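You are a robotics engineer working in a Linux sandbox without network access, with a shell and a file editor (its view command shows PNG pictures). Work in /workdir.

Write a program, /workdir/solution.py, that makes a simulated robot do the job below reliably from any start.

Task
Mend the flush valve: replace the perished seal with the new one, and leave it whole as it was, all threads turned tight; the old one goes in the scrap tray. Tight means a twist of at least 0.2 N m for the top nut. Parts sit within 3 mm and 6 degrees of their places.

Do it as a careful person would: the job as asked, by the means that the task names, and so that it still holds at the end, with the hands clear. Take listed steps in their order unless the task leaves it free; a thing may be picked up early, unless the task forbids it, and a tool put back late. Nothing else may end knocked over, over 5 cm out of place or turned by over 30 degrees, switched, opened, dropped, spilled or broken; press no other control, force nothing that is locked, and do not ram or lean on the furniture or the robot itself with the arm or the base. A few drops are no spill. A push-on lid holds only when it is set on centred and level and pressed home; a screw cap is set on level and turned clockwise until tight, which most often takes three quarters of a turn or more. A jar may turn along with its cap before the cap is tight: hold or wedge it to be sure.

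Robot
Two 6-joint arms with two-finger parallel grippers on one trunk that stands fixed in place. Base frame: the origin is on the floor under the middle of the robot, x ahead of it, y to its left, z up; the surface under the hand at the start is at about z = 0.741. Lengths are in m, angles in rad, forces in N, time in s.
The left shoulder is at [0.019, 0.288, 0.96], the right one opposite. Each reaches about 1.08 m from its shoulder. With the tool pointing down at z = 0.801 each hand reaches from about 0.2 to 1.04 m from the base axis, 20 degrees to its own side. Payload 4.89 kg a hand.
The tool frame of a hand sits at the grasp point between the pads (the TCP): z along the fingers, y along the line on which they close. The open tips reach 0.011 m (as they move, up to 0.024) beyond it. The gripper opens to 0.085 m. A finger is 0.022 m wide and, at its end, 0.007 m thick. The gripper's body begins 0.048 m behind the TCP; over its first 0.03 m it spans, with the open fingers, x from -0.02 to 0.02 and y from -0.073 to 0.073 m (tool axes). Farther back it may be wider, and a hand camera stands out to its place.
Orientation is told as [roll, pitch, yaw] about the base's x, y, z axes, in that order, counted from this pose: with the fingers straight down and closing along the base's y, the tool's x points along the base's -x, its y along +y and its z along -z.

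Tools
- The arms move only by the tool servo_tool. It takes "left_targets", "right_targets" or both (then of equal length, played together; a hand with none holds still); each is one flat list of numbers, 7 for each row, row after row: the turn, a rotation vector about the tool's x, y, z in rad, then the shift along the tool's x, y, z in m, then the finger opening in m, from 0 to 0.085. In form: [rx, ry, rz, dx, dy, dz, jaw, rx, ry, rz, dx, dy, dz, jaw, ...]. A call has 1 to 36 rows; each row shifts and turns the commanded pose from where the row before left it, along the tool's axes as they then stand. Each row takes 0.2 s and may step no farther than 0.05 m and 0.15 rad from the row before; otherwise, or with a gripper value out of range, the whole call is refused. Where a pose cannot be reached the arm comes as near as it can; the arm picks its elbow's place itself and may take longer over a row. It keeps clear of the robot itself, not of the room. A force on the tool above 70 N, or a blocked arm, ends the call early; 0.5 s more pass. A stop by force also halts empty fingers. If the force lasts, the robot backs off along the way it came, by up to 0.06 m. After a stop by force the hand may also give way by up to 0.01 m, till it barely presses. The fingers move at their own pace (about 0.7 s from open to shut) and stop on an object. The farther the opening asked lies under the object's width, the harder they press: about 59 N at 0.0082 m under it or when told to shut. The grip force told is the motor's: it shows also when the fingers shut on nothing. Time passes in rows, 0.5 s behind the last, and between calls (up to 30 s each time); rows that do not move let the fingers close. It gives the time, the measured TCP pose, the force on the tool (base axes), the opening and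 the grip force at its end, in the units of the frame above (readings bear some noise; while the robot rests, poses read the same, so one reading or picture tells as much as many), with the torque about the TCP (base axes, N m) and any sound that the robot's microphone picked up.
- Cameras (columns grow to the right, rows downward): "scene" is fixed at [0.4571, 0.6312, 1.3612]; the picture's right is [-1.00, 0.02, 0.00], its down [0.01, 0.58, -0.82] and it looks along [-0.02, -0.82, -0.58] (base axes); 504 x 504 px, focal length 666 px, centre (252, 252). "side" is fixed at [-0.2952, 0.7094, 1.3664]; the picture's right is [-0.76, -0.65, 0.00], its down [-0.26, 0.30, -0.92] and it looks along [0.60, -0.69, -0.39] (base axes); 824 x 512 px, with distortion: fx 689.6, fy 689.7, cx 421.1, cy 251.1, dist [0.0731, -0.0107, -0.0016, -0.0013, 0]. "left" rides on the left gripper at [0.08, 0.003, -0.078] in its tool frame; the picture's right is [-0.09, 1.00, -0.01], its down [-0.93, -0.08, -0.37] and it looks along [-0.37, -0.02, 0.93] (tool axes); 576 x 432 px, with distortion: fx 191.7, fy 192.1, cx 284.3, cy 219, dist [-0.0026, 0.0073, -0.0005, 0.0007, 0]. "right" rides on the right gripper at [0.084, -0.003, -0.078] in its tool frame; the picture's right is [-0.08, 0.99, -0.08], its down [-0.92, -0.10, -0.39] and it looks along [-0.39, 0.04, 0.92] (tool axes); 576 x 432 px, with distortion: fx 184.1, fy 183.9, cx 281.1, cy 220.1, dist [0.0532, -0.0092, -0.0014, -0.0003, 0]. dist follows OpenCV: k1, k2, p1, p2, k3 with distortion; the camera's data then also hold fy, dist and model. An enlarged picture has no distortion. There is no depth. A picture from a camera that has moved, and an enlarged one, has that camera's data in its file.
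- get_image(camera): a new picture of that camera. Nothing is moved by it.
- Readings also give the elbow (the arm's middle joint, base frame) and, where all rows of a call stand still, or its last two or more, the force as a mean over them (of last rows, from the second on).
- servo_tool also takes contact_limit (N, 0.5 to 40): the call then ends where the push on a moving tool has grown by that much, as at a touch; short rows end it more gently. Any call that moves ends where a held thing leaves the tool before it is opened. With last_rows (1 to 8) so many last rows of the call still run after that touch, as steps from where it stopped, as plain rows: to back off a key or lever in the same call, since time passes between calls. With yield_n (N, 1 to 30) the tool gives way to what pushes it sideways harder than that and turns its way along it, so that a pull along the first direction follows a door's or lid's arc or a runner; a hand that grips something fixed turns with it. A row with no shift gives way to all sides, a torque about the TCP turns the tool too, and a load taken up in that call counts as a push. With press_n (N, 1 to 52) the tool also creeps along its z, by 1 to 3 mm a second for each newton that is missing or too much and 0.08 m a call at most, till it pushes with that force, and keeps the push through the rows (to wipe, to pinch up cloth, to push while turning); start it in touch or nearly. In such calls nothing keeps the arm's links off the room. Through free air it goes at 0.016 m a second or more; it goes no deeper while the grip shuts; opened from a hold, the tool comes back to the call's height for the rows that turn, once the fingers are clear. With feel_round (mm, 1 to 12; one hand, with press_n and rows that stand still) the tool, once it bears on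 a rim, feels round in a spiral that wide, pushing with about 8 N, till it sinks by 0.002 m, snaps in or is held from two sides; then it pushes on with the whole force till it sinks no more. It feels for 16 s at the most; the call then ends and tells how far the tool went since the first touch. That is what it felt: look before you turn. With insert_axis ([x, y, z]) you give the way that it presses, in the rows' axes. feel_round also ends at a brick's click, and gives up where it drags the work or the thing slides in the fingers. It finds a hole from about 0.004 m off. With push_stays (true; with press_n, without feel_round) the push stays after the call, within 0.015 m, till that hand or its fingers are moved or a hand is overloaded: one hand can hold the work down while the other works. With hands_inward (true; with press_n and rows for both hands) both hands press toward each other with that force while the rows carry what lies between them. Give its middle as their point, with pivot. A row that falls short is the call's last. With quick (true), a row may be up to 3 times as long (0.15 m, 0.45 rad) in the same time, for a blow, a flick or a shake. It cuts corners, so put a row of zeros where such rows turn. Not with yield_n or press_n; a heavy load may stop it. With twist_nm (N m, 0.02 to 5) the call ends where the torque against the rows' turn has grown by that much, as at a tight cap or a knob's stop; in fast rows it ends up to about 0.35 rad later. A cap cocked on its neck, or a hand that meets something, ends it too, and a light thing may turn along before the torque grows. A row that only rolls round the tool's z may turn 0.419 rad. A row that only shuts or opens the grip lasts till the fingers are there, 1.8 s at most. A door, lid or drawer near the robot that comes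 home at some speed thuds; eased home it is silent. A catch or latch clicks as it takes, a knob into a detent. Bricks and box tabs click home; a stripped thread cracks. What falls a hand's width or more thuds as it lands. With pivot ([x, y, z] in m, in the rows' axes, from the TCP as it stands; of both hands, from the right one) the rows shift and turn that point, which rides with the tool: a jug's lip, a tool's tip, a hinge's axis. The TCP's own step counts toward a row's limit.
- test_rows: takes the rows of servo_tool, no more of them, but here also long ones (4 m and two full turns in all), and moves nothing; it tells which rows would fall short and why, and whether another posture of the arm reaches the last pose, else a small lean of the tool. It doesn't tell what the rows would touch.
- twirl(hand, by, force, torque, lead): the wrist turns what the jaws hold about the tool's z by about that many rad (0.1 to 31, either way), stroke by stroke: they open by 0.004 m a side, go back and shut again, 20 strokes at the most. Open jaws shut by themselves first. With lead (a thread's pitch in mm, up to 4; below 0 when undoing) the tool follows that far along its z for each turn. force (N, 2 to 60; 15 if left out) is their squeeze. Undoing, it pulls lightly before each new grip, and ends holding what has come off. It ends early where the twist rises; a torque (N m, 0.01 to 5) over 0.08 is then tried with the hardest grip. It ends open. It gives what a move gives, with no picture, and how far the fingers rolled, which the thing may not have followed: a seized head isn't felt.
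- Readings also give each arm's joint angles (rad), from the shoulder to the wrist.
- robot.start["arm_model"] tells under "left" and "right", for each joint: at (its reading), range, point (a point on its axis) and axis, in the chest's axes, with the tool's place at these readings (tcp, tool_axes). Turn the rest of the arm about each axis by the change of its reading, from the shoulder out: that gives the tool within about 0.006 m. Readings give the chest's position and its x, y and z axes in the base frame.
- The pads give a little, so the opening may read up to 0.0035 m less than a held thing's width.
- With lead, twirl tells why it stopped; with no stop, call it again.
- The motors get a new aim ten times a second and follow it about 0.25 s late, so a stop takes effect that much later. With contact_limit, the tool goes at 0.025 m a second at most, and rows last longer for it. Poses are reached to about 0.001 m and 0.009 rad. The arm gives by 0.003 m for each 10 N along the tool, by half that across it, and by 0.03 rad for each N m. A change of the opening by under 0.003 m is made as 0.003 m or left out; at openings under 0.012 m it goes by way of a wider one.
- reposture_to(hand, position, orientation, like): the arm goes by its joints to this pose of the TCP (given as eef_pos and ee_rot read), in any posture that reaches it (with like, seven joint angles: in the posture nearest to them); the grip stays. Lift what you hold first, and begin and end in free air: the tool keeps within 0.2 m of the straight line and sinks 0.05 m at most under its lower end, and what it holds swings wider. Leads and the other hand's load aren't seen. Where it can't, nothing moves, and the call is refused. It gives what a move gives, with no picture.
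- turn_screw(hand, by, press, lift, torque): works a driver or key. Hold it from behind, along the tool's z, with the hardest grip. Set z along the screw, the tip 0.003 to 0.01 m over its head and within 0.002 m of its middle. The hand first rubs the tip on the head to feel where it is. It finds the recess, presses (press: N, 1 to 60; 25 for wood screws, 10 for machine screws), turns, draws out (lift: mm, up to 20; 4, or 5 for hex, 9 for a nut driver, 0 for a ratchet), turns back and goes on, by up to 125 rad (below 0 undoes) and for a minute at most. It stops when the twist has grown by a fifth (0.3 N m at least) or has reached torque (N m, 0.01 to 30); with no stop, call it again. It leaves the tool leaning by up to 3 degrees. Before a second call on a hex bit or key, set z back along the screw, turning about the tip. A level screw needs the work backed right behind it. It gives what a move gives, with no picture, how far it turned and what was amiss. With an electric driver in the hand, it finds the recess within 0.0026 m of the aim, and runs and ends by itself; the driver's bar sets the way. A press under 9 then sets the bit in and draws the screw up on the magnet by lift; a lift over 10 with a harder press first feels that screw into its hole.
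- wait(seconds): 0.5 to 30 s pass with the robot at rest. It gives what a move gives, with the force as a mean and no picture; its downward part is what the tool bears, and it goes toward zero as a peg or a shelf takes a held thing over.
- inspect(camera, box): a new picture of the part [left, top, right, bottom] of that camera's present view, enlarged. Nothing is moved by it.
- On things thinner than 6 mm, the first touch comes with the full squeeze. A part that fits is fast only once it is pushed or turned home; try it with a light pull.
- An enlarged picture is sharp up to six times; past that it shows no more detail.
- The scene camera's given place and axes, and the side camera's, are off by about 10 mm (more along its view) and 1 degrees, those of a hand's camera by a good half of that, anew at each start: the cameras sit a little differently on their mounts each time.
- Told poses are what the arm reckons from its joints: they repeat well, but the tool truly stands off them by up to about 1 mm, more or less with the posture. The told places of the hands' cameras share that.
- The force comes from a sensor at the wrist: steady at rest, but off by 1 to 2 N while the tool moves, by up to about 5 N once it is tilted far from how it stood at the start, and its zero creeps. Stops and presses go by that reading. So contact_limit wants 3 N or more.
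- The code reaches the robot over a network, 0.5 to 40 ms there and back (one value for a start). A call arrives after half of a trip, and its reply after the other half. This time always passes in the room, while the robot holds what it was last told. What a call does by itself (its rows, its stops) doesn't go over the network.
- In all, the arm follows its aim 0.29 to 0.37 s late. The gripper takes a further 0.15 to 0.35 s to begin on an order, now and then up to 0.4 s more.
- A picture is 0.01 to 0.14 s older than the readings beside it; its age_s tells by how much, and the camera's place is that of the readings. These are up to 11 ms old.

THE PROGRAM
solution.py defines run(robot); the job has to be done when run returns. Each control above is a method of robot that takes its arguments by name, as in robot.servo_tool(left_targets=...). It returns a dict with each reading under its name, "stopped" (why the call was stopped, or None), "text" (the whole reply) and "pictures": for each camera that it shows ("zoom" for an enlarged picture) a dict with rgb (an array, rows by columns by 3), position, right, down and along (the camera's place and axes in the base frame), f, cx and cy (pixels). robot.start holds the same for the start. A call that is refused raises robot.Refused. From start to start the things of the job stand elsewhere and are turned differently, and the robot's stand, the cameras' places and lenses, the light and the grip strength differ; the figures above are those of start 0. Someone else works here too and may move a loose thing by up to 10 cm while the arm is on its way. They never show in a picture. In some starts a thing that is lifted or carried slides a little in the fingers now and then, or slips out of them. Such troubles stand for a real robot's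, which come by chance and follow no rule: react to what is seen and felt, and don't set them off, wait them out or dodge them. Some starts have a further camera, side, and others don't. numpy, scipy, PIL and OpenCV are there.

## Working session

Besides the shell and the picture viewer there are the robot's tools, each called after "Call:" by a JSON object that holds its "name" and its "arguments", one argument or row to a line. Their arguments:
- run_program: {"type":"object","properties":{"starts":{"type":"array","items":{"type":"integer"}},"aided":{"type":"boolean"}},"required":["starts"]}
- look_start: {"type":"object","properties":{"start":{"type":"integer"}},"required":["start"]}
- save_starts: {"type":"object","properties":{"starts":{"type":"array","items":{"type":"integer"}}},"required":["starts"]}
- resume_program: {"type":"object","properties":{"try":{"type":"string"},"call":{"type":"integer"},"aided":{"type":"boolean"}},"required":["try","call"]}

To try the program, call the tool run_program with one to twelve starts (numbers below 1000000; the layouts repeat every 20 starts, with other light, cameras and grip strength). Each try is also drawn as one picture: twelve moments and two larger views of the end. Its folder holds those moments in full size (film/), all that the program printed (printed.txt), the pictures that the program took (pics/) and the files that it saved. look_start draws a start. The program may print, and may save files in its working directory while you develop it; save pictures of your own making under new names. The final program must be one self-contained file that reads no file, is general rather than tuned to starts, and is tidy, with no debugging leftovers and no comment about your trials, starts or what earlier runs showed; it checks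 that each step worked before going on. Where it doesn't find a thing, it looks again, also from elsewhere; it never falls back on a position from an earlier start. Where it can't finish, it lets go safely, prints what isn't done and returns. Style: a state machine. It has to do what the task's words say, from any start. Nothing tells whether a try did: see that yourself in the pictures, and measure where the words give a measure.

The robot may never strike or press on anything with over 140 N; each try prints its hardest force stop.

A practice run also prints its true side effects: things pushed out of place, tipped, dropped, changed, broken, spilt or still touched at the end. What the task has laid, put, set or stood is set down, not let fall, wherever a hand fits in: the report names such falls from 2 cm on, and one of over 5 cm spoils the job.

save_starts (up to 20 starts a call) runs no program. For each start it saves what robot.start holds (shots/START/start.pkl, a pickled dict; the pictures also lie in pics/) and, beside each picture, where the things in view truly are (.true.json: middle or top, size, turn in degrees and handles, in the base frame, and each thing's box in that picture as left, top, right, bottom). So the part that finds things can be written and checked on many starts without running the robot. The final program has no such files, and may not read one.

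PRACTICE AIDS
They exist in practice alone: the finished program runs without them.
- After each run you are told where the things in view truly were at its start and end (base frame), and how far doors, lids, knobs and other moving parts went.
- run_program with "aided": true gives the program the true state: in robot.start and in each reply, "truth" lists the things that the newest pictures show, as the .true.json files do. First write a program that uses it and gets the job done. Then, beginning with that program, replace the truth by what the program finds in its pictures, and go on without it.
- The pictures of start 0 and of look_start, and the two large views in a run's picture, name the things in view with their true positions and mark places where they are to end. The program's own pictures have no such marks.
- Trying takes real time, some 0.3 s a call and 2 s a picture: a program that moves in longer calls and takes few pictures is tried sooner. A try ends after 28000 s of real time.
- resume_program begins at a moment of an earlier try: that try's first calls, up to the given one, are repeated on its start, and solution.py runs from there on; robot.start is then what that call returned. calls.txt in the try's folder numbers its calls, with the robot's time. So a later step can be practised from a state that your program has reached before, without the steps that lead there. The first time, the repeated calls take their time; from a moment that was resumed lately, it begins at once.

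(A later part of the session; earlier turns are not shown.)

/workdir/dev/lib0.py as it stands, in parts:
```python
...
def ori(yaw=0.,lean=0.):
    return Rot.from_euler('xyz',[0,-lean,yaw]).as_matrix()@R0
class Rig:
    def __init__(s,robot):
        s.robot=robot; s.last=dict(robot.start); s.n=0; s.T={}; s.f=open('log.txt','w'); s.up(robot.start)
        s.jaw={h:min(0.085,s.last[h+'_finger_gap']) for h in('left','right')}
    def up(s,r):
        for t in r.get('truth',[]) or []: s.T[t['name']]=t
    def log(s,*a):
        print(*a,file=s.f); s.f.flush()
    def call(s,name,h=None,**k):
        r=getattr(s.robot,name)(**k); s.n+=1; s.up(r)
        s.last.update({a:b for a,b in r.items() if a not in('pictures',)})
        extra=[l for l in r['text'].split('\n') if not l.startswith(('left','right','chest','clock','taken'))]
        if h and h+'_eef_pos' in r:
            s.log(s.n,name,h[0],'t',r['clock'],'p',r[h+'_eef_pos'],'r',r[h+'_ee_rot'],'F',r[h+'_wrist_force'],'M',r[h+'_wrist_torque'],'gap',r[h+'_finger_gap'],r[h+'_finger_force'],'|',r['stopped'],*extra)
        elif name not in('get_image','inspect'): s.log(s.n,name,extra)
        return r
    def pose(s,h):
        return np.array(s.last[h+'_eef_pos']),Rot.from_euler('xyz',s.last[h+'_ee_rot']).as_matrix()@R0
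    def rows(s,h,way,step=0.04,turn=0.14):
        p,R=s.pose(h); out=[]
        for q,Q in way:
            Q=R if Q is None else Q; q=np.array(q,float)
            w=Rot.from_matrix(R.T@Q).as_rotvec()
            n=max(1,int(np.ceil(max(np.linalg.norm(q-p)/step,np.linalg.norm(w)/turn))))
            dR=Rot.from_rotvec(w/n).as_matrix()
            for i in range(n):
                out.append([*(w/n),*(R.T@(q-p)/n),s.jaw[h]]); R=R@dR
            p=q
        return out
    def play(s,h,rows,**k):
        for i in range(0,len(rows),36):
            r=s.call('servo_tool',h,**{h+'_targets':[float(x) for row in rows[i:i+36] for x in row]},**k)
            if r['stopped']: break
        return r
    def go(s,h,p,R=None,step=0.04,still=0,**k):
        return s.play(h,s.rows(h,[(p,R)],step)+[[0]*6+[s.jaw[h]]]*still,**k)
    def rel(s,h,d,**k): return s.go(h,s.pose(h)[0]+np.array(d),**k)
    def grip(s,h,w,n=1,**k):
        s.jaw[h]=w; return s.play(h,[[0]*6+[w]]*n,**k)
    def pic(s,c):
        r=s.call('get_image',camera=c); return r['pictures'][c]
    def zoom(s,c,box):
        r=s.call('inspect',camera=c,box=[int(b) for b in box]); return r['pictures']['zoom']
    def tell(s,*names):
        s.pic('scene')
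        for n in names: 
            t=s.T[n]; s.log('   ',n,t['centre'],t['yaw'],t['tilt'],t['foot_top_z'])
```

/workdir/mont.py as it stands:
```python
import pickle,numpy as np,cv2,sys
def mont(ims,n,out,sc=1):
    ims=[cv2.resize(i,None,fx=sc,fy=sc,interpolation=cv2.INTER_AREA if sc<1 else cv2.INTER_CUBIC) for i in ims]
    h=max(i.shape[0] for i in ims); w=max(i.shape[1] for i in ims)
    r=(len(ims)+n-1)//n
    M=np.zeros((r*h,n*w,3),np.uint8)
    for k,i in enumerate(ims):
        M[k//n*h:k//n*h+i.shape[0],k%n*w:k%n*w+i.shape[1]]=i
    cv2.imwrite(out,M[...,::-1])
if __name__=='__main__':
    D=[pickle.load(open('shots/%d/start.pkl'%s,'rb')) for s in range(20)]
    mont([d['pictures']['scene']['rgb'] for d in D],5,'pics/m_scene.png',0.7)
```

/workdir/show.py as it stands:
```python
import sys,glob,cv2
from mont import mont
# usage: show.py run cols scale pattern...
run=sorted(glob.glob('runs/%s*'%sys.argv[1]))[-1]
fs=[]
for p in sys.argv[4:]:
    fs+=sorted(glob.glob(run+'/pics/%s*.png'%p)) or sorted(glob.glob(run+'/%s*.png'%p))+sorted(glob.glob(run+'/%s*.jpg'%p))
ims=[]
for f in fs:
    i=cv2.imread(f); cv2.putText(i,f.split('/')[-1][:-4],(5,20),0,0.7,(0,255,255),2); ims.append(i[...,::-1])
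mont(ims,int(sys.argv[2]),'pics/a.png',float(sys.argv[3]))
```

```bash
cd /workdir; d=$(ls -d runs/* | tail -1); echo $d; cat $d/log.txt | tr -d ',' | sed 's/servo_tool//'
```

```text
runs/004_start2
1  l t 2.4 p [0.5298 0.014 0.9857] r [0.002 0.002 -0.499] F [0.3 0.1 -0.5] M [-0.01 0.05 -0.01] gap 0.0451 0.1 | None
2  l t 3.6 p [0.5212 0.0189 0.9857] r [0.002 0.002 -0.497] F [0.8 -0.5 0.3] M [0.08 0.11 -0.01] gap 0.0451 0.1 | None
3  l t 4.8 p [0.5299 0.0139 0.9853] r [0.002 0.002 -0.497] F [-0.5 -0.8 0.0] M [0.1 -0.05 0.0] gap 0.0451 0.1 | None
4  l t 6.0 p [0.5216 0.019 0.9851] r [0.002 0.002 -0.497] F [0.0 0.0 0.2] M [0.02 -0.01 0.0] gap 0.0451 0.0 | None
5  l t 7.2 p [0.53 0.0138 0.9854] r [0.002 0.002 -0.497] F [-0.2 -0.3 0.2] M [0.04 -0.03 -0.01] gap 0.0451 0.0 | None
6  l t 8.4 p [0.5214 0.019 0.9855] r [0.002 0.002 -0.497] F [0.3 -0.4 -0.3] M [0.08 0.05 0.01] gap 0.0451 0.1 | None
7  l t 9.6 p [0.5303 0.0141 0.9853] r [0.002 0.002 -0.497] F [-0.2 0.3 0.4] M [-0.05 -0.02 -0.01] gap 0.0451 0.0 | None
8  l t 10.7 p [0.5213 0.019 0.9852] r [0.002 0.002 -0.497] F [0.5 -0.4 0.3] M [0.05 0.08 -0.01] gap 0.0451 0.0 | None
9  l t 11.9 p [0.5303 0.014 0.9852] r [0.002 0.002 -0.497] F [0.3 -0.5 -0.3] M [0.06 0.05 0.0] gap 0.0451 0.0 | None
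10  l t 13.1 p [0.5303 0.0141 0.9852] r [0.002 0.002 -0.497] F [0.3 -0.4 -0.2] M [0.04 0.05 0.0] gap 0.0451 0.1 | None
11  l t 14.3 p [0.5303 0.0141 0.9852] r [0.002 0.002 -0.497] F [0.1 -0.4 -0.4] M [0.05 0.02 -0.01] gap 0.0451 0.0 | None
12  l t 15.5 p [0.5303 0.0141 0.9852] r [0.002 0.002 -0.497] F [0.4 -0.5 -0.5] M [0.05 0.06 0.0] gap 0.0451 0.1 | None
13  l t 16.7 p [0.5303 0.0141 0.9852] r [0.002 0.002 -0.497] F [0.5 -0.5 -0.4] M [0.06 0.08 -0.01] gap 0.0451 0.0 | None
14  l t 17.9 p [0.5303 0.0141 0.9852] r [0.002 0.002 -0.497] F [0.2 -0.4 -0.4] M [0.05 0.05 -0.01] gap 0.0451 0.1 | None
15  l t 19.1 p [0.5303 0.0141 0.9852] r [0.002 0.002 -0.497] F [0.2 -0.5 -0.1] M [0.07 0.04 0.0] gap 0.0451 0.2 | None
16  l t 19.8 p [0.5301 0.0142 0.9831] r [0.002 0.002 -0.497] F [0.0 -0.5 -0.2] M [0.06 0.01 0.0] gap 0.0451 0.0 | None
17  l t 20.6 p [0.5301 0.0142 0.981] r [0.002 0.002 -0.497] F [-0.3 -0.6 0.4] M [0.09 -0.04 0.0] gap 0.0451 0.0 | None
18  l t 21.4 p [0.5302 0.0141 0.9792] r [0.002 0.002 -0.497] F [-0.1 -0.5 0.5] M [0.07 0.0 -0.01] gap 0.0451 0.1 | None
19  l t 22.2 p [0.53 0.0141 0.9773] r [0.002 0.002 -0.497] F [0.1 -0.1 0.3] M [0.01 0.02 0.01] gap 0.0451 0.0 | None
20 wait l t 23.2 p [0.5301 0.0141 0.9772] r [0.002 0.002 -0.497] F [0.2 -0.2 0.1] M [0.02 0.04 0.01] gap 0.0451 0.1 | None
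21 wait l t 25.7 p [0.5301 0.0141 0.9772] r [0.002 0.002 -0.497] F [0.0 0.0 0.3] M [-0.01 0.02 0.01] gap 0.0451 0.0 | None
22  l t 27.7 p [0.5301 0.014 0.9773] r [-0.002 0.0 2.978] F [0.2 0.0 0.2] M [0.0 0.02 -0.01] gap 0.0451 0.1 | None
23  l t 29.3 p [0.5303 0.014 0.895] r [-0.002 0.0 2.981] F [0.0 -0.5 -0.6] M [0.07 0.01 0.0] gap 0.0451 0.0 | None
24  l t 31.2 p [0.5303 0.0142 0.895] r [0.0 0.002 2.981] F [0.0 0.3 -0.5] M [0.02 0.02 0.01] gap 0.0294 49.7 | None
25  l t 34.6 p [0.5303 0.0143 0.8963] r [0.002 0.002 2.304] F [-0.4 -0.1 3.3] M [0.07 0.02 -0.03] gap 0.0294 49.9 | None
    top nut [0.53 0.014 0.878] -43.0 0 [0.869 0.887]
27  l t 35.4 p [0.5303 0.0144 0.8981] r [0.002 0.0 2.301] F [0.0 -0.6 -3.0] M [0.09 0.01 -0.01] gap 0.0294 50.2 | None
    top nut [0.53 0.014 0.88] -43.0 0 [0.871 0.889]
    flush valve base [0.53 0.014 0.816] -87.0 0 [0.752 0.88]
29  l t 36.6 p [0.5304 0.0143 0.8992] r [0.002 0.0 2.298] F [-0.1 -0.3 -0.3] M [0.05 -0.01 0.0] gap 0.0454 0.3 | None
30  l t 40.0 p [0.5306 0.0142 0.8994] r [-0.002 -0.002 2.981] F [0.1 -0.1 0.2] M [0.01 0.02 -0.01] gap 0.0454 0.0 | None
31  l t 40.8 p [0.5294 0.0141 0.8958] r [0.002 0.005 2.983] F [0.0 -0.2 0.2] M [0.04 0.0 0.0] gap 0.0454 0.0 | None
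32  l t 42.8 p [0.5295 0.0143 0.8958] r [0.004 0.005 2.983] F [0.0 0.5 0.4] M [-0.02 0.0 0.0] gap 0.0301 49.9 | None
33  l t 46.3 p [0.5294 0.0145 0.8967] r [0.005 0.002 2.302] F [-1.5 1.5 3.9] M [0.1 0.11 -0.03] gap 0.0301 50.2 | None
    top nut [0.53 0.014 0.879] -82.0 0 [0.87 0.888]
35  l t 47.1 p [0.5294 0.0142 0.8983] r [0.003 0.002 2.302] F [0.1 0.0 -2.8] M [0.07 0.01 0.01] gap 0.0301 50.2 | None
    top nut [0.53 0.014 0.881] -82.0 0 [0.872 0.89]
    flush valve base [0.53 0.014 0.816] -87.0 0 [0.752 0.88]
37  l t 48.2 p [0.5299 0.0142 0.8998] r [0.003 0.004 2.3] F [0.2 -0.4 -0.5] M [0.06 0.04 -0.01] gap 0.0448 0.4 | None
38  l t 51.6 p [0.5297 0.0143 0.8998] r [0.005 0.002 2.976] F [0.4 -0.5 -0.2] M [0.08 0.06 -0.01] gap 0.0448 0.2 | None
39  l t 52.9 p [0.5306 0.0135 0.8972] r [-0.005 0.0 2.98] F [0.1 -0.7 0.2] M [0.11 0.02 0.01] gap 0.0448 0.1 | None
40  l t 54.1 p [0.5298 0.0138 0.8975] r [-0.005 0.0 2.98] F [0.1 -0.9 0.3] M [0.13 0.03 0.0] gap 0.0291 41.6 | None
41  l t 57.5 p [0.5298 0.0142 0.8983] r [-0.005 0.002 2.304] F [0.6 -0.2 2.5] M [0.09 0.09 -0.04] gap 0.0291 41.8 | None
    top nut [0.53 0.014 0.881] -121.0 0 [0.872 0.89]
43  l t 58.2 p [0.5299 0.0143 0.9003] r [-0.005 0.0 2.3] F [0.8 0.3 -3.6] M [-0.04 0.12 0.0] gap 0.0291 41.8 | None
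    top nut [0.53 0.014 0.883] -121.0 0 [0.873 0.892]
    flush valve base [0.53 0.014 0.816] -87.0 0 [0.752 0.88]
45  l t 59.5 p [0.5299 0.0141 0.9016] r [-0.003 0.0 2.3] F [0.2 0.0 0.2] M [0.01 0.03 0.0] gap 0.0451 0.1 | None
46  l t 62.8 p [0.5299 0.0141 0.9017] r [-0.002 -0.004 2.979] F [0.2 0.0 0.2] M [-0.01 0.04 0.0] gap 0.0451 0.0 | None
47  l t 63.6 p [0.53 0.0139 0.8983] r [0.002 0.004 2.979] F [0.4 -0.4 0.2] M [0.07 0.06 0.0] gap 0.0451 0.1 | None
48  l t 65.0 p [0.53 0.0139 0.8984] r [0.002 0.004 2.978] F [0.3 -0.3 0.2] M [0.04 0.05 0.01] gap 0.0294 49.3 | None
49  l t 68.4 p [0.5302 0.0139 0.8995] r [0.0 0.002 2.3] F [-0.2 0.1 2.4] M [0.03 0.07 -0.03] gap 0.0294 48.7 | None
    top nut [0.53 0.014 0.882] -160.0 0 [0.873 0.891]
51  l t 69.2 p [0.5302 0.014 0.9013] r [0.0 0.002 2.297] F [0.5 -0.2 -3.0] M [0.03 0.08 -0.02] gap 0.0294 49.0 | None
    top nut [0.53 0.014 0.883] -160.0 0 [0.874 0.892]
    flush valve base [0.53 0.014 0.816] -88.0 0 [0.752 0.88]
53  l t 70.6 p [0.5303 0.014 0.9024] r [0.0 0.002 2.297] F [1.2 -0.9 -0.3] M [0.14 0.18 -0.01] gap 0.0451 0.1 | None
54  l t 74.0 p [0.5301 0.0136 0.9024] r [0.002 0.0 2.976] F [-0.2 -0.3 0.0] M [0.07 -0.01 0.01] gap 0.0454 0.0 | None
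55  l t 74.8 p [0.5301 0.0134 0.8996] r [0.002 0.0 2.979] F [0.6 -0.5 0.3] M [0.07 0.09 0.0] gap 0.0451 0.0 | None
56  l t 76.7 p [0.5301 0.0136 0.8996] r [-0.005 0.003 2.979] F [0.2 0.3 0.3] M [0.02 0.05 0.0] gap 0.0301 49.8 | None
57  l t 80.1 p [0.5306 0.0142 0.9008] r [-0.005 0.0 2.304] F [0.2 -0.6 3.5] M [0.1 0.05 -0.02] gap 0.0301 50.0 | None
    top nut [0.53 0.014 0.883] 162.0 0 [0.874 0.892]
59  l t 80.9 p [0.53 0.0138 0.9027] r [-0.005 0.0 2.3] F [0.0 -0.8 -2.5] M [0.13 -0.05 -0.01] gap 0.0301 49.7 | None
    top nut [0.53 0.014 0.885] 162.0 0 [0.876 0.894]
    flush valve base [0.53 0.014 0.816] -87.0 0 [0.752 0.88]
61  l t 82.1 p [0.5299 0.014 0.9035] r [-0.005 0.0 2.298] F [-0.2 -0.9 -0.2] M [0.13 -0.03 0.0] gap 0.0448 0.0 | None
62  l t 85.5 p [0.5299 0.014 0.9036] r [0.002 0.003 2.981] F [-0.1 -0.3 -0.2] M [0.05 -0.01 -0.01] gap 0.0448 0.1 | None
```

```bash
cd /workdir; python3 - <<'E'
s=open('dev/lib0.py').read()
s=s.replace("for h in('left','right')}\n","for h in('left','right')}\n        s.aim={h:s.pose(h) for h in('left','right')}\n")
s=s.replace("p,R=s.pose(h); out=[]","p,R=s.aim[h]; out=[]")
s=s.replace("""            if r['stopped']: break
""","""            p,R=s.aim[h]
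            for row in rows[i:i+36]: p=p+R@np.array(row[3:6]); R=R@Rot.from_rotvec(row[:3]).as_matrix()
            s.aim[h]=(p,R)
            q,Q=s.pose(h); s.log('      err',np.round((q-p)*1000,1),np.round(Rot.from_matrix(Q@R.T).as_rotvec(),3),*[(n[-6:],s.T[n]['centre'],s.T[n]['yaw'],s.T[n]['tilt']) for n in s.watch])
            if r['stopped'] or 'press_n' in k: s.aim[h]=s.pose(h); break
""")
s=s.replace("s.go(h,s.pose(h)[0]+","s.go(h,s.aim[h][0]+").replace("s.n=0;","s.n=0; s.watch=[];")
s+='''
    def zat(s,c,P,half):
        import cv2
        v=s.robot.start['pictures'][c] if c in s.robot.start.get('pictures',{}) else None
        if not hasattr(s,'cams'): s.cams={}
        if c not in s.cams:
            v=s.pic(c); A=np.array([v['right'],v['down'],v['along']]).T; o=np.array(v['position'])
            if c in('left','right'):
                p,R=s.pose(c); A=R.T@A; o=R.T@(o-p)
            s.cams[c]=(A,o,v)
        A,o,v=s.cams[c]
        if c in('left','right'):
            p,R=s.pose(c); A=R@A; o=p+R@o
        x=A.T@(np.array(P)-o); u=v['cx']+v['f']*x[0]/x[2]; w=v['cy']+v['f']*x[1]/x[2]; r=v['f']*half/x[2]
        H,W=v['rgb'].shape[:2]
        return s.zoom(c,[max(0,u-r*W/H),max(0,w-r),min(W,u+r*W/H),min(H,w+r)])
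def reach(w): return 0.011+np.sqrt(0.0575**2-(w/2-0.0055)**2)-0.044
'''
open('dev/lib0.py','w').write(s)
E
cat > dev/exp3.py <<'E'
def run(robot):
    g=Rig(robot); h='left'; o='right'
    g.pic('scene'); g.pic('side') if 'side' in robot.start['pictures'] else 0
    T=g.T; nut=T['top nut']; c=np.array(nut['centre'][:2]); top=nut['foot_top_z'][1]
    s=T['valve housing']['size'][2]/0.11; H=T['valve housing']['foot_top_z'][1]; z0=H-0.118*s
    b=np.radians(T['valve housing']['yaw']+90); B=Rot.from_euler('z',b).as_matrix()
    P=lambda x,y,z: np.array([*c,z0])+B@np.array([x,y,z])
    hl=b-0.7; hr=b+0.85; L=0.52
    obs=lambda z: g.go(o,P(0,0,z)-0.15*np.array([np.cos(hr),np.sin(hr),0]),ori(hr,0.75))
    g.jaw[o]=0.085
    g.go(o,P(-0.1,-0.3,0.3),ori(hr,0.3))
    d=c-[0.06,0.42]; mid=np.arctan2(d[1],d[0])+np.arcsin(0.133/np.linalg.norm(d))
    g.jaw[h]=0.045; g.watch=['top nut']
    g.go(h,[*c,top+0.08],ori(mid))
    g.play(h,[[0,0,0.4,0,0,0,0.045]]*7)
    g.go(h,[*c,top+0.009],step=0.02)
    for k in range(12):
        g.grip(h,0.024)
        g.play(h,[[0,0,-0.4,0,0,-0.00125*0.4/6.283,0.024]]*14)
        r=g.rel(h,[0,0,0.002],still=3); g.log('mean',r['left_mean force'])
        if r['left_mean force'][2]>-1.6: break
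        g.rel(h,[0,0,-0.002])
        g.grip(h,0.04)
        g.play(h,[[0,0,0.4,0,0,0,0.04]]*14)
    g.rel(h,[0,0,0.02],step=0.005); 
    g.go(h,g.aim[h][0],ori(mid))
    g.zat(h,g.aim[h][0]-[0,0,0.025],0.04)
    nutp=P(0,0.105,0.027*s)
    g.go(h,[*nutp[:2],g.aim[h][0][2]]); g.go(h,nutp+[0,0,0.008]); g.go(h,nutp-[0,0,0.004],step=0.002,contact_limit=4); nutp=g.aim[h][0]
    g.grip(h,0.045); g.jaw[h]=0.085; g.rel(h,[0,0,0.16])
    R=ori(hl,L)
    def tcp(pt,x,z,R=R): return np.array(pt)-R@np.array([x,0,z])
    up=np.array([0,0,1.])
    saved={}
    for name,gz,gx,gzt,w,spot in [('valve housing',0.078*s,0,0.0,0.062,(-0.13,0)),('lift tube',0.083*s,0,0.008,0.010,(-0.13,0.15))]:
        g.watch=[name,'flush valve base']+(['valve float'] if name=='lift tube' else [])
        q=tcp(P(0,0,gz),gx,gzt)
        g.go(h,q+0.09*up,R); obs(0.2)
        g.zat(h,P(0,0,0.07),0.07); g.zat(o,P(0,0,0.065),0.075); g.zat(o,P(0,0,0.11),0.03)
        g.go(h,q,step=0.015); g.grip(h,w); g.pic(h); g.pic(o)
        lift=0.135*s if name=='valve housing' else 0.115*s
        g.go(h,q+lift*up,step=0.008,still=2)
        g.pic(h); g.zat(o,P(0,0,0.17),0.08)
        e=tcp(P(*spot,gz-(0.008 if name=='valve housing' else 0.028)*s),gx,gzt)
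        g.go(o,P(-0.1,-0.25,0.25))
        g.go(h,[*e[:2],g.aim[h][0][2]]); g.go(h,e+0.008*up); g.go(h,e-0.004*up,step=0.002,contact_limit=4)
        saved[name]=(q,g.aim[h][0],lift,w)
        g.grip(h,0.085 if name=='valve housing' else 0.045); g.rel(h,[0,0,0.11]); g.jaw[h]=0.045
    g.go(h,P(-0.1,0.2,0.22)); g.pic(h)
    # old seal
    Rr=ori(hr,L); g.watch=['perished seal','flush valve base']; g.jaw[o]=0.075
    q=tcp(P(0,0,0.025*s),0.002,0.013,Rr)
    g.go(o,q+0.14*up,Rr); g.zat(o,P(0,0,0.06),0.07); g.zat(o,P(0,0,0.125),0.02);g.zat(o,P(0,0,0.02),0.04)
    g.go(o,q+0.01*up,step=0.015); g.go(o,q,step=0.003,contact_limit=4); g.grip(o,0.05*s); g.pic(o); g.zat('scene',P(0,0,0.06),0.12)
    g.go(o,q+0.12*up,step=0.008,still=2); g.zat(o,P(0,0,0.14),0.04)
    e=tcp(np.array(g.T['scrap']['top'])+0.012*up,0.002,0.013,Rr)
    g.go(o,[*e[:2],g.aim[o][0][2]]); g.go(o,e+0.01*up); g.go(o,e-0.005*up,step=0.002,contact_limit=4); g.rel(o,[0,0,0.001]); g.grip(o,0.066); g.rel(o,[0,0,0.15])
    obs(0.2); g.zat(o,P(0,0,0.065),0.075); g.zat(o,P(0,0,0.015),0.04)
    # new seal
    g.pic(h); g.watch=['new seal','flush valve base']; g.jaw[h]=0.075
    e=tcp(g.T['new seal']['centre'],0.002,0.013)
    g.go(h,e+0.08*up,R); g.zat(h,g.T['new seal']['centre'],0.04); e=tcp(g.T['new seal']['centre'],0.002,0.013); g.go(h,e+0.04*up)
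    g.go(h,e,step=0.015); g.grip(h,0.05*s); g.zat(h,g.T['new seal']['centre'],0.03)
    q=tcp(P(0,0,0.025*s),0.002,0.013)
    g.go(h,[*e[:2],q[2]+0.12]); g.go(h,q+0.115*s*up,still=1); g.zat(h,P(0,0,0.135*s),0.035); g.zat(o,P(0,0,0.13*s),0.045)
    g.go(h,q-0.003*up,step=0.004,contact_limit=5); g.grip(h,0.07); g.go(h,q+0.16*up,step=0.02)
    for name in ['lift tube','valve housing']:
        g.watch=[name,'flush valve base']
        q,e,lift,w=saved[name]; g.jaw[h]=0.085 if name=='valve housing' else 0.045
        if name=='valve housing': g.go(o,P(-0.1,-0.25,0.25))
        g.go(h,e+0.11*up); g.pic(h); g.go(h,e,step=0.015); g.grip(h,w)
        g.go(h,[*e[:2],q[2]+lift]); g.go(h,q+lift*up,still=1); obs(0.2); g.zat(o,P(0,0,0.17),0.08)
        g.go(h,q-0.003*up,step=0.004,contact_limit=5); g.grip(h,0.085 if name=='valve housing' else 0.045); g.go(h,q+0.11*up,step=0.02)
    g.watch=['top nut','flush valve base']; g.jaw[h]=0.045
    g.go(o,P(-0.1,-0.25,0.25))
    g.go(h,nutp+0.16*up,ori(mid)); g.go(h,nutp+0.001*up,step=0.03); g.grip(h,0.024); g.go(h,nutp+0.14*up)
    g.go(h,[*c,nutp[2]+0.14*s]); g.play(h,[[0,0,-0.4,0,0,0,0.024]]*7)
    g.rel(h,[0,0,-0.02],step=0.002,contact_limit=4)
    for k in range(12):
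        r=g.play(h,[[0,0,0.4,0,0,0.00125*0.4/6.283,0.024]]*14,twist_nm=0.12)
        if r['stopped']: break
        g.grip(h,0.04); g.play(h,[[0,0,-0.4,0,0,0,0.04]]*14); g.grip(h,0.024)
    g.call('wait',h,seconds=0.5)
    g.grip(h,0.045); g.rel(h,[0,0,0.1]); g.tell('top nut','valve housing','new seal','lift tube','valve float','perished seal')
E
cat dev/lib0.py dev/exp3.py > solution.py
```

```text
(no output)
```

Call:
{"name": "run_program", "arguments": {
  "starts": [2],
  "aided": true
}}

```text
start 2: the program ran to its end; ended at 344 s after 205 calls; force stops 0; side effects: fv base was pushed out of place; picture: runs/005_start2/film.png
truly, at the start (base frame, m): new seal middle [0.561, 0.224, 0.765], turned -101.0 degrees; lift tube middle [0.53, 0.014, 0.812], turned -87.0 degrees; valve float middle [0.53, 0.014, 0.797], turned -87.0 degrees; valve housing middle [0.53, 0.014, 0.813], turned -87.0 degrees; top nut middle [0.53, 0.014, 0.877], turned -4.0 degrees; perished seal middle [0.53, 0.014, 0.775], turned -87.0 degrees; scrap top [0.568, -0.19, 0.754], turned 175.0 degrees; valve leaflet middle [0.77, 0.024, 0.87], turned -92.0 degrees; flush valve base middle [0.53, 0.014, 0.814], turned -87.0 degrees; scrap tray middle [0.568, -0.19, 0.762], turned 175.0 degrees; yellow t-shirt middle [0.689, 0.457, 0.765], its own corners (two of the hem, then the upper outer ends) [[0.626, 0.472, 0.739], [0.658, 0.386, 0.739], [0.69, 0.36, 0.738], [0.641, 0.537, 0.738]], the middle of its top edge [0.79, 0.441, 0.739], 20% lying open; valve board middle [0.491, 0.012, 0.75], turned -87.0 degrees
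truly, at the end (base frame, m): new seal middle [0.535, 0.018, 0.753], turned -98.0 degrees; lift tube middle [0.532, 0.015, 0.79], turned -82.0 degrees; valve float middle [0.533, 0.016, 0.775], turned -82.0 degrees; valve housing middle [0.529, 0.018, 0.805], turned -100.0 degrees; top nut middle [0.405, -0.185, 0.759], turned 1.0 degrees; perished seal middle [0.568, -0.191, 0.779], turned -86.0 degrees; scrap top [0.568, -0.19, 0.754], turned 175.0 degrees; valve board middle [0.491, 0.012, 0.75], turned -87.0 degrees; flush valve base middle [0.568, -0.191, 0.818], turned -86.0 degrees; scrap tray middle [0.568, -0.19, 0.762], turned 175.0 degrees; valve leaflet middle [0.77, 0.024, 0.87], turned -92.0 degrees; fire extinguisher middle [0.736, -0.53, 0.905], turned -177.0 degrees
```

```bash
cd /workdir; cat > lg.py <<'E'
import sys,glob,re
run=sorted(glob.glob('runs/%s*'%sys.argv[1]))[-1]; a,b=int(sys.argv[2]),int(sys.argv[3])
t=open(run+'/log.txt').read().replace('\n      err',' err').replace(',','').replace('servo_tool ','').replace("'",'').replace('| None','')
t=re.sub(r' +',' ',t); t=re.sub(r' r \[[^]]*\]','',t); t=re.sub(r'M \[\S+ \S+ (\S+)\]',r'M\1',t); t=re.sub(r'(err \[[^]]*\]) \[[^]]*\]',r'\1',t); t=re.sub(r'\b0\.','.',t); t=re.sub(r' t [\d.]+','',t)
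n=0; prev={}
for l in t.split('\n'):
    m=re.match(r'(\d+) ',l)
    if m: n=int(m.group(1))
    for x in re.findall(r'\(([a-z ]+) (\[[^)]*)\)',l):
        if prev.get(x[0])==x[1]: l=l.replace('(%s %s)'%x,'')
        prev[x[0]]=x[1]
    if a<=n<=b and (len(sys.argv)<5 or re.search(sys.argv[4],l)): print(l)
E
python3 lg.py 005 30 135
```

```text
30 l p [.5306 .0139 .9003] F [.4 -.9 .4] M0.0 gap .0403 .0 err [ .6 -.1 .8] 
31 l p [.5306 .0139 .9004] F [.3 -.9 .3] M0.0 gap .0301 49.7 err [ .6 -.1 .9] 
32 l p [.5307 .0142 .9013] F [.4 -.6 .1] M-.01 gap .0301 50.0 err [.7 .2 .7] (op nut [.53 .014 .883] 160.0 0)
33 l p [.5306 .0143 .9025] F [.5 -.7 -3.1] M-.01 gap .0301 49.3 err [ .6 .3 -.1] (op nut [.53 .014 .884] 160.0 0)
mean [.51 -.52 -3.18]
34 l p [.5303 .0142 .9014] F [-.2 -.7 -1.0] M0.01 gap .0301 49.3 err [.3 .2 .8] (op nut [.53 .014 .883] 160.0 0)
35 l p [.5303 .0142 .9015] F [.1 -.8 .1] M0.02 gap .0397 .0 err [.3 .2 .9] 
36 l p [.5304 .0142 .9016] F [.1 -.8 -.3] M0.0 gap .0397 .1 err [.4 .2 1. ] 
37 l p [.5304 .0142 .9017] F [-.2 -.6 -.3] M0.0 gap .0291 41.7 err [.4 .2 1.1] 
38 l p [.5306 .0146 .9029] F [-.1 -.1 .0] M0.01 gap .0291 41.7 err [.6 .6 1.2] (op nut [.53 .014 .884] 121.0 0)
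39 l p [.5306 .0144 .9048] F [-.1 -.6 -.1] M0.0 gap .0291 42.0 err [.6 .4 1.1] (op nut [.53 .014 .886] 121.0 0)
mean [.03 -.56 -.16]
40 l p [.5304 .0143 .9253] F [.1 -.9 -.5] M0.0 gap .0291 41.6 err [.4 .3 1.6] (op nut [.53 .014 .906] 121.0 0)
41 l p [.5304 .0143 .9251] F [.1 -.7 .1] M-.01 gap .0291 42.0 err [.4 .3 1.4] (op nut [.53 .014 .906] -39.0 0)
44 l p [.5245 .1195 .9246] F [-.1 -1.0 .5] M0.0 gap .0291 41.5 err [-. .6 .9] (op nut [.524 .119 .906] -39.0 0)
45 l p [.5246 .1194 .7864] F [.5 -.7 .6] M0.02 gap .0291 41.7 err [.1 .5 1.4] (op nut [.525 .119 .767] -39.0 0)
46 l p [.5247 .1193 .778] F [.2 -.5 .9] M0.01 gap .0291 40.9 | stopped in row 7 (left hand): the force on the tool changed by as much as was asked; the commanded pose now lies on the rows line as far along as the tool got stopped in row 7 (left hand): the force on the tool changed by as much as was asked; the commanded pose now lies on the rows line as far along as the tool got err [.2 .4 5. ] (op nut [.525 .119 .759] -40.0 0)
47 l p [.5247 .1193 .778] F [.1 -.5 .7] M0.01 gap .0451 .1 err [. . .] 
48 l p [.5252 .1188 .9381] F [.2 -.6 -.4] M-.01 gap .0851 .1 err [ .5 -.5 .1] 
49 l p [.5296 .0134 .9181] F [-.1 -1.3 1.6] M0.07 gap .0851 .0 err [-.4 -.6 .1] (ousing [.53 .014 .813] -87.0 0) (e base [.53 .014 .814] -87.0 0)
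50 r p [.436 -.1039 .9506] F [1.9 -1.7 -.7] M0.26 gap .0851 .1 err [-1. -.2 .6]  
55 l p [.5287 .0136 .8277] F [.0 -.9 1.7] M0.05 gap .0851 .0 err [-1.3 -.4 -.3]  
56 l p [.5287 .0137 .8281] F [.2 -.8 2.9] M0.07 gap .0736 85.7 err [-1.3 -.3 .1] (ousing [.53 .013 .813] -87.0 0) 
59 l p [.5287 .0137 .9624] F [.6 -1.2 -.1] M0.04 gap .0736 85.4 err [-1.3 -.3 -.6] (ousing [.53 .013 .948] -87.0 0) 
62 r p [.443 -.2405 .9998] F [2.8 -.5 -.8] M0.26 gap .0851 .0 err [-.2 .4 -.2]  
63 l p [.3987 .0079 .9622] F [.9 -1.3 .6] M0.05 gap .0736 85.8 err [-1.5 .7 -.8] (ousing [.4 .007 .948] -87.0 0) 
64 l p [.3989 .0079 .8281] F [.0 -1.3 .2] M0.07 gap .0736 85.8 err [-1.3 .7 .1] (ousing [.4 .007 .813] -87.0 0) 
65 l p [.3988 .0085 .82] F [.0 -1.7 1.8] M0.12 gap .0736 85.7 | stopped in row 6 (left hand): the force on the tool changed by as much as was asked; the commanded pose now lies on the rows line as far along as the tool got stopped in row 6 (left hand): the force on the tool changed by as much as was asked; the commanded pose now lies on the rows line as far along as the tool got err [-1.4 1.3 4. ] (ousing [.4 .008 .805] -87.0 0) 
66 l p [.3988 .0085 .82] F [.4 -1.8 1.3] M0.11 gap .0851 .2 err [. . .]  
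67 l p [.3985 .0087 .9306] F [.3 -1.3 .4] M0.07 gap .0851 .0 err [-.3 .2 .6]  
68 l p [.527 .0157 .9306] F [.2 -1.4 1.5] M0.08 gap .0451 .1 err [ .2 -.7 .7] (t tube [.53 .014 .812] -87.0 0)  ( float [.53 .014 .797] -87.0 0)
69 r p [.4363 -.1023 .9501] F [2.1 -1.6 -.5] M0.28 gap .0851 .1 err [-.7 1.4 .1]   
73 l p [.5267 .0156 .8398] F [.1 -1.5 1.5] M0.11 gap .0451 .1 err [-.1 -.8 -.1]   
74 l p [.5267 .0157 .8401] F [.3 -1.3 2.2] M0.12 gap .0221 85.9 err [-.1 -.7 .2] (t tube [.53 .013 .812] -87.0 0)  
77 l p [.5258 .0166 .9555] F [.5 -2.1 .6] M0.08 gap .0221 85.5 err [-1. .2 .6] (t tube [.529 .014 .928] -87.0 0)  ( float [.529 .014 .913] -87.0 0)
80 r p [.4427 -.2396 1.0001] F [2.4 .1 -1.3] M0.19 gap .0851 .1 err [-.5 1.3 .1]   
81 l p [.3895 .1592 .9554] F [.9 -.9 1.1] M0.01 gap .0221 85.8 err [ .3 -.2 .5] (t tube [.393 .157 .928] -87.0 0)  ( float [.393 .157 .913] -87.0 0)
82 l p [.3884 .1596 .8211] F [.0 -1.4 1.1] M0.08 gap .0221 85.2 err [-.8 .2 1.2] (t tube [.392 .157 .793] -87.0 0)  ( float [.392 .157 .778] -87.0 0)
83 l p [.3888 .1599 .8122] F [.4 -1.3 1.6] M0.07 gap .0221 85.6 | stopped in row 7 (left hand): the force on the tool changed by as much as was asked; the commanded pose now lies on the rows line as far along as the tool got stopped in row 7 (left hand): the force on the tool changed by as much as was asked; the commanded pose now lies on the rows line as far along as the tool got err [-.4 .5 4.3] (t tube [.392 .157 .784] -87.0 0)  ( float [.392 .157 .769] -87.0 0)
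84 l p [.3888 .16 .8122] F [.3 -1.1 1.8] M0.06 gap .0451 .1 err [. .1 . ]   
85 l p [.3887 .1593 .9215] F [-.1 -1.3 1.6] M0.08 gap .0451 .0 err [-.1 -.6 -.7]   
86 l p [.4198 .2078 .9699] F [.4 -1.6 2.0] M0.08 gap .0451 .1 err [ .1 -.7 -.1]   
88 r p [.5272 .0106 .9288] F [1.3 -.8 -1.1] M0.12 gap .0752 .0 err [.1 .3 1.5] (d seal [.53 .014 .775] -87.0 0) 
92 r p [.5275 .0103 .7982] F [1.4 -.7 .1] M0.13 gap .0752 .1 err [.4 . .9]  
93 r p [.5272 .0118 .7877] F [2.2 -.4 -.7] M0.16 gap .0752 .0 err [.1 1.5 .4]  
94 r p [.5274 .0116 .7879] F [2.2 -1.1 -.6] M0.18 gap .0547 33.7 err [.3 1.3 .6]  
98 r p [.5267 .011 .907] F [1.6 -.9 -2.5] M0.14 gap .0547 33.0 err [-.4 .7 -.3] (d seal [.529 .013 .895] -87.0 0) (e base [.529 .013 .934] -87.0 0)
100 r p [.5646 -.1935 .9075] F [1.5 .0 -2.2] M0.09 gap .0547 32.9 err [-.5 .2 .2] (d seal [.567 -.191 .895] -87.0 0) (e base [.567 -.191 .934] -87.0 0)
101 r p [.5655 -.1924 .7911] F [.0 -1.2 6.4] M0.15 gap .0544 31.5 err [.4 1.3 2.8] (d seal [.568 -.19 .779] -86.0 0) (e base [.568 -.19 .818] -86.0 0)
102 r p [.5659 -.1925 .7912] F [2.3 -1.0 .5] M0.16 gap .0544 31.6 | stopped in row 2 (right hand): the force on the tool changed by as much as was asked; the commanded pose now lies on the rows line as far along as the tool got stopped in row 2 (right hand): the force on the tool changed by as much as was asked; the commanded pose now lies on the rows line as far along as the tool got err [ .8 1.2 17.9]  
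103 r p [.5652 -.1934 .7916] F [1.4 -.9 -2.1] M0.13 gap .0544 31.1 err [-.7 -.9 -.6] (d seal [.568 -.191 .779] -86.0 0) (e base [.568 -.191 .818] -86.0 0)
104 r p [.5652 -.1934 .7917] F [1.1 -1.3 -.6] M0.13 gap .0666 .3 err [-.7 -.9 -.5]  
105 r p [.5655 -.1922 .9424] F [1.4 -1.0 -1.6] M0.13 gap .0666 .0 err [-.4 .3 .2]  
106 r p [.4356 -.1034 .9495] F [3.0 -1.3 -1.5] M0.33 gap .0666 .1 err [-1.4 .3 -.5]  
110 l p [.5562 .2275 .8578] F [.5 -1.8 1.5] M0.09 gap .0752 .0 err [-1. .7 .5] (w seal [.561 .224 .765] -101.0 0) 
112 l p [.5563 .2274 .8182] F [.6 -1.4 1.6] M0.06 gap .0752 .1 err [-.9 .6 .9]  
113 l p [.5568 .2271 .7774] F [.2 -1.1 1.9] M0.07 gap .0752 .1 err [-.4 .3 .1]  
114 l p [.5563 .2275 .7784] F [.0 .0 2.5] M0.13 gap .0557 41.6 err [-.9 .7 1.1] (w seal [.561 .224 .766] -101.0 1) 
116 l p [.5564 .2272 .9074] F [.6 -1.2 1.4] M0.04 gap .0557 41.3 err [-.8 .4 .1] (w seal [.56 .224 .895] -101.0 0) 
117 l p [.525 .017 .9024] F [.3 -1.4 1.2] M0.09 gap .0557 41.2 err [-1.2 .2 .1] (w seal [.529 .014 .89] -101.0 0) 
120 l p [.5243 .0179 .7843] F [.7 -1.4 1.0] M0.06 gap .0557 41.2 err [-1.9 1.1 . ] (w seal [.529 .015 .772] -101.0 0) 
121 l p [.5243 .018 .7843] F [.6 -1.2 1.2] M0.05 gap .0704 .1 err [-1.9 1.2 . ] (w seal [.53 .017 .753] -101.0 0) 
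122 l p [.5239 .018 .9466] F [.4 -1.7 1.2] M0.06 gap .0704 .0 err [-2.3 1.2 -.7]  
123 l p [.3873 .1609 .9215] F [.5 -2.0 1.1] M0.11 gap .0451 .0 err [-1.5 1. -.7]  
125 l p [.3873 .1609 .8122] F [.2 -1.0 2.2] M0.05 gap .0451 .0 err [-1.5 1. -. ]  
126 l p [.3875 .1609 .8122] F [.4 -.9 2.4] M0.06 gap .0221 85.1 err [-1.3 1. -. ]  
127 l p [.3867 .1612 .9553] F [.3 -1.5 .4] M0.08 gap .0221 84.8 err [-2.1 1.3 .4] (t tube [.391 .158 .927] -87.0 0) 
128 l p [.5248 .0172 .9546] F [.2 -1.4 1.2] M0.08 gap .0221 85.3 err [-2. .8 -.3] (t tube [.529 .014 .927] -87.0 0) 
129 r p [.4364 -.1037 .9496] F [2.2 -1.3 -.4] M0.26 gap .0666 .0 err [-.6 . -.4]  
131 l p [.5239 .0183 .836] F [-.3 -1.7 1.2] M0.11 gap .0221 85.3 err [-2.9 1.9 -.9] (t tube [.528 .015 .808] -87.0 0) 
132 l p [.5239 .0183 .8361] F [-.4 -1.8 1.6] M0.12 gap .0451 .1 err [-2.9 1.9 -.8] (t tube [.528 .015 .79] -84.0 0) 
133 l p [.5239 .0183 .95] F [.7 -1.7 1.8] M0.06 gap .0451 .0 err [-2.9 1.9 .1]  
134 r p [.4424 -.2405 .9992] F [2.3 -1.8 -.5] M0.29 gap .0666 .2 err [-.8 .4 -.8]  
135 l p [.3961 .011 .9297] F [.5 -1.7 1.6] M0.08 gap .0851 .1 err [-2.7 2.5 -.3]  
```

```bash
cd /workdir; ls runs/005*/pics/*.png | xargs -n1 basename | tr '\n' ' '; sed -i "s/^t=re.sub(r' +',' ',t);/t=re.sub(r'stopped in row (\\\\d+) \\\\(\\\\w+ hand\\\\): the force on the tool changed by as much as was asked; the commanded pose now lies on the rows line as far along as the tool got',r'TOUCH\\\\1',t); t=re.sub(r' +',' ',t);/" lg.py; python3 - <<'E'
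import glob,os
fs=sorted(glob.glob('runs/005*/pics/*.png'))[7:]
n=[os.path.basename(f)[:3] for f in fs]
os.system('python3 show.py 005 4 0.8 '+' '.join(n[:16]))
E
```

```text
000_left.png 000_right.png 000_scene.png 000_side.png 001_scene.png 002_side.png 055_left.png 056_zoom.png 065_zoom.png 066_right.png 067_zoom.png 068_zoom.png 072_left.png 073_right.png 076_left.png 077_zoom.png 087_zoom.png 088_zoom.png 089_zoom.png 093_left.png 094_right.png 096_left.png 097_zoom.png 107_left.png 109_zoom.png 110_zoom.png 111_zoom.png 116_right.png 117_scene.png 118_zoom.png 120_zoom.png 129_zoom.png 130_zoom.png 131_left.png 133_zoom.png 138_zoom.png 141_zoom.png 142_zoom.png 148_left.png 155_zoom.png 162_left.png 169_zoom.png 241_scene.png 
```

View /workdir/pics/a.png

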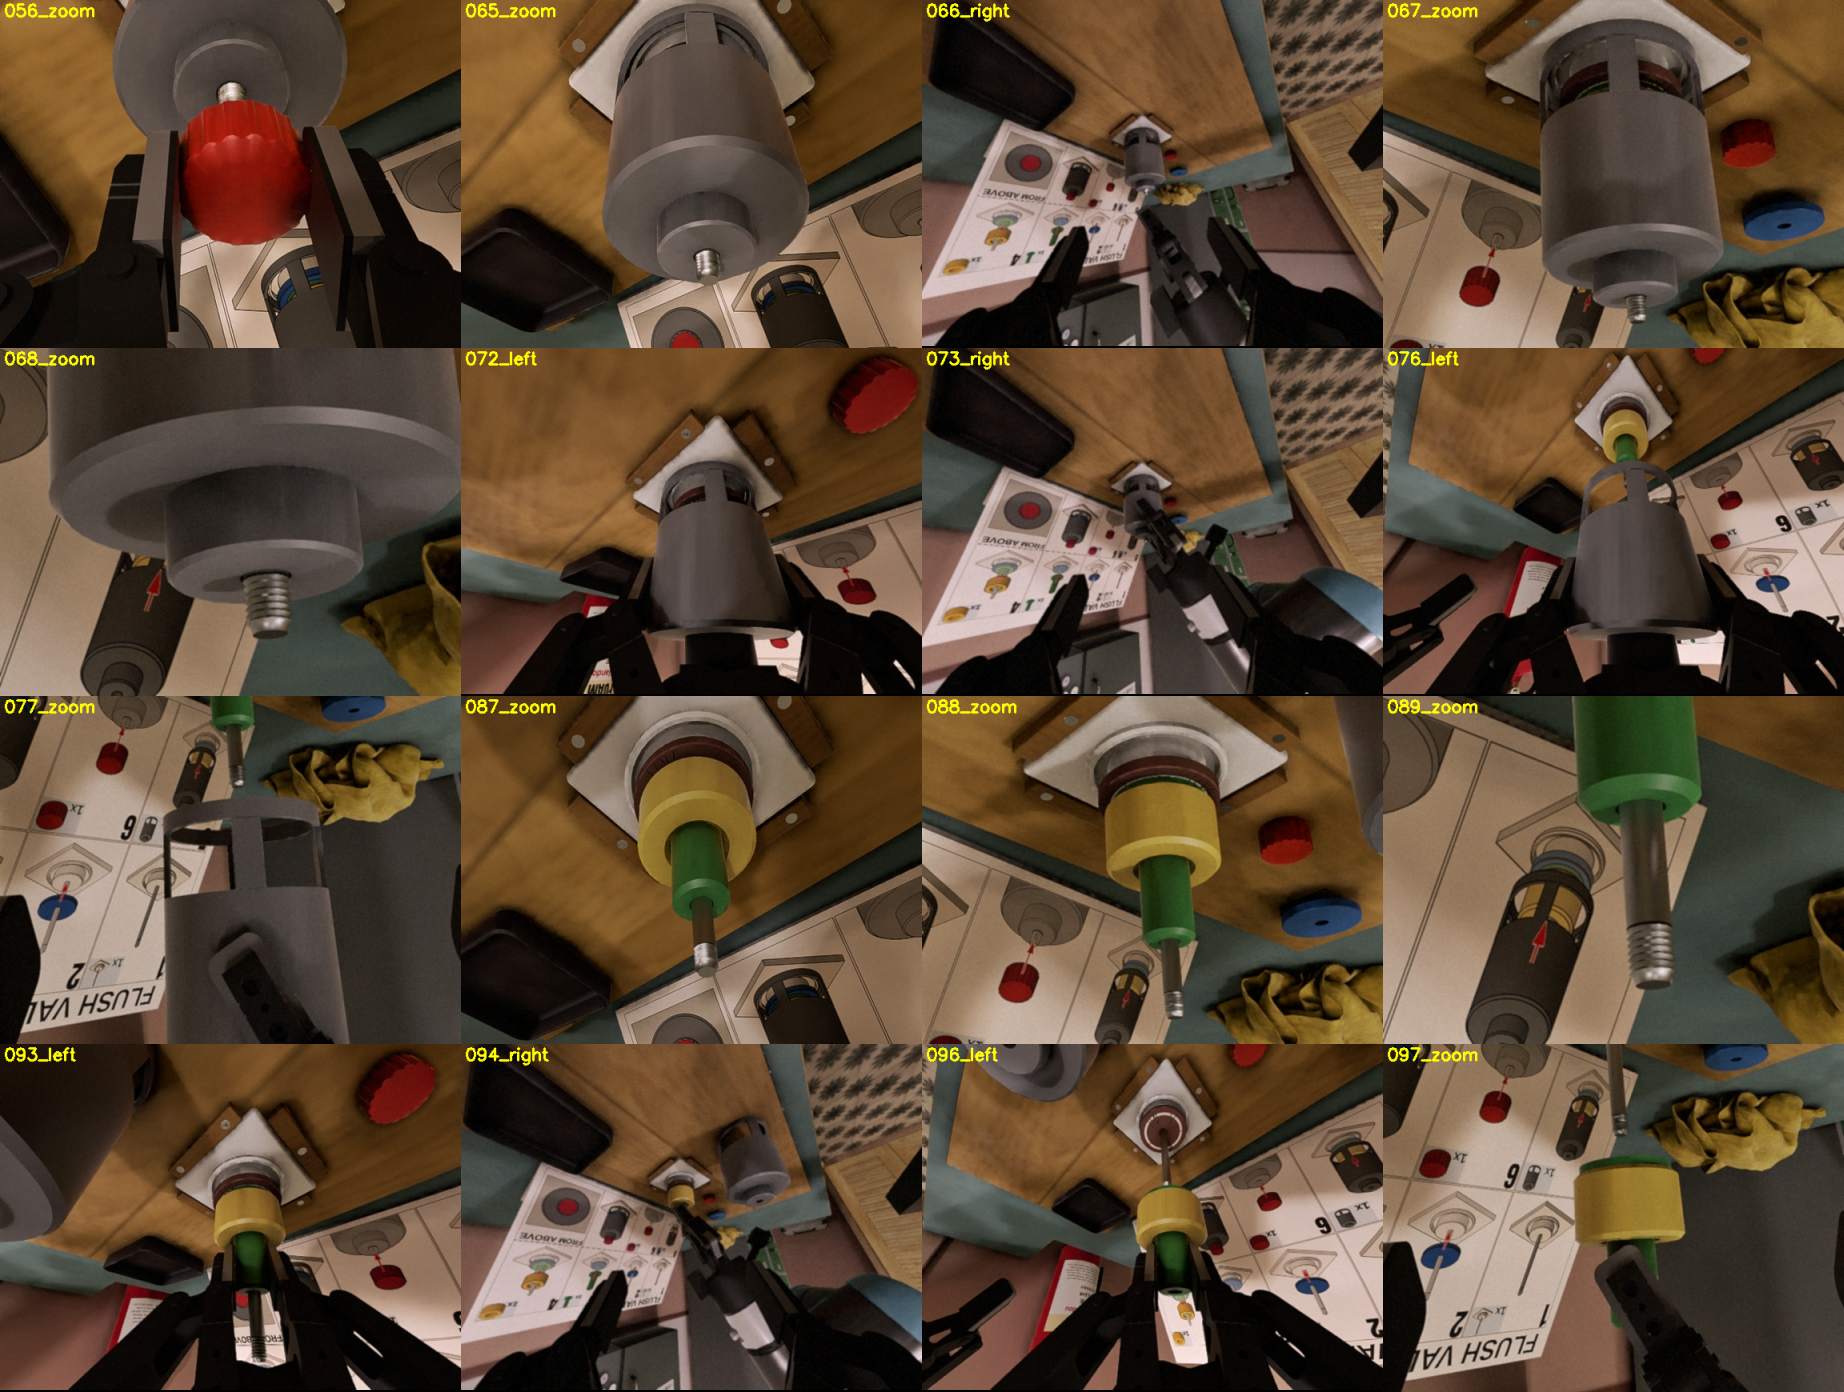

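```bash
cd /workdir; python3 show.py 005 4 0.75 107 109 110 111 116 117 133 138 141 142 148 162
```

```text
(no output)
```

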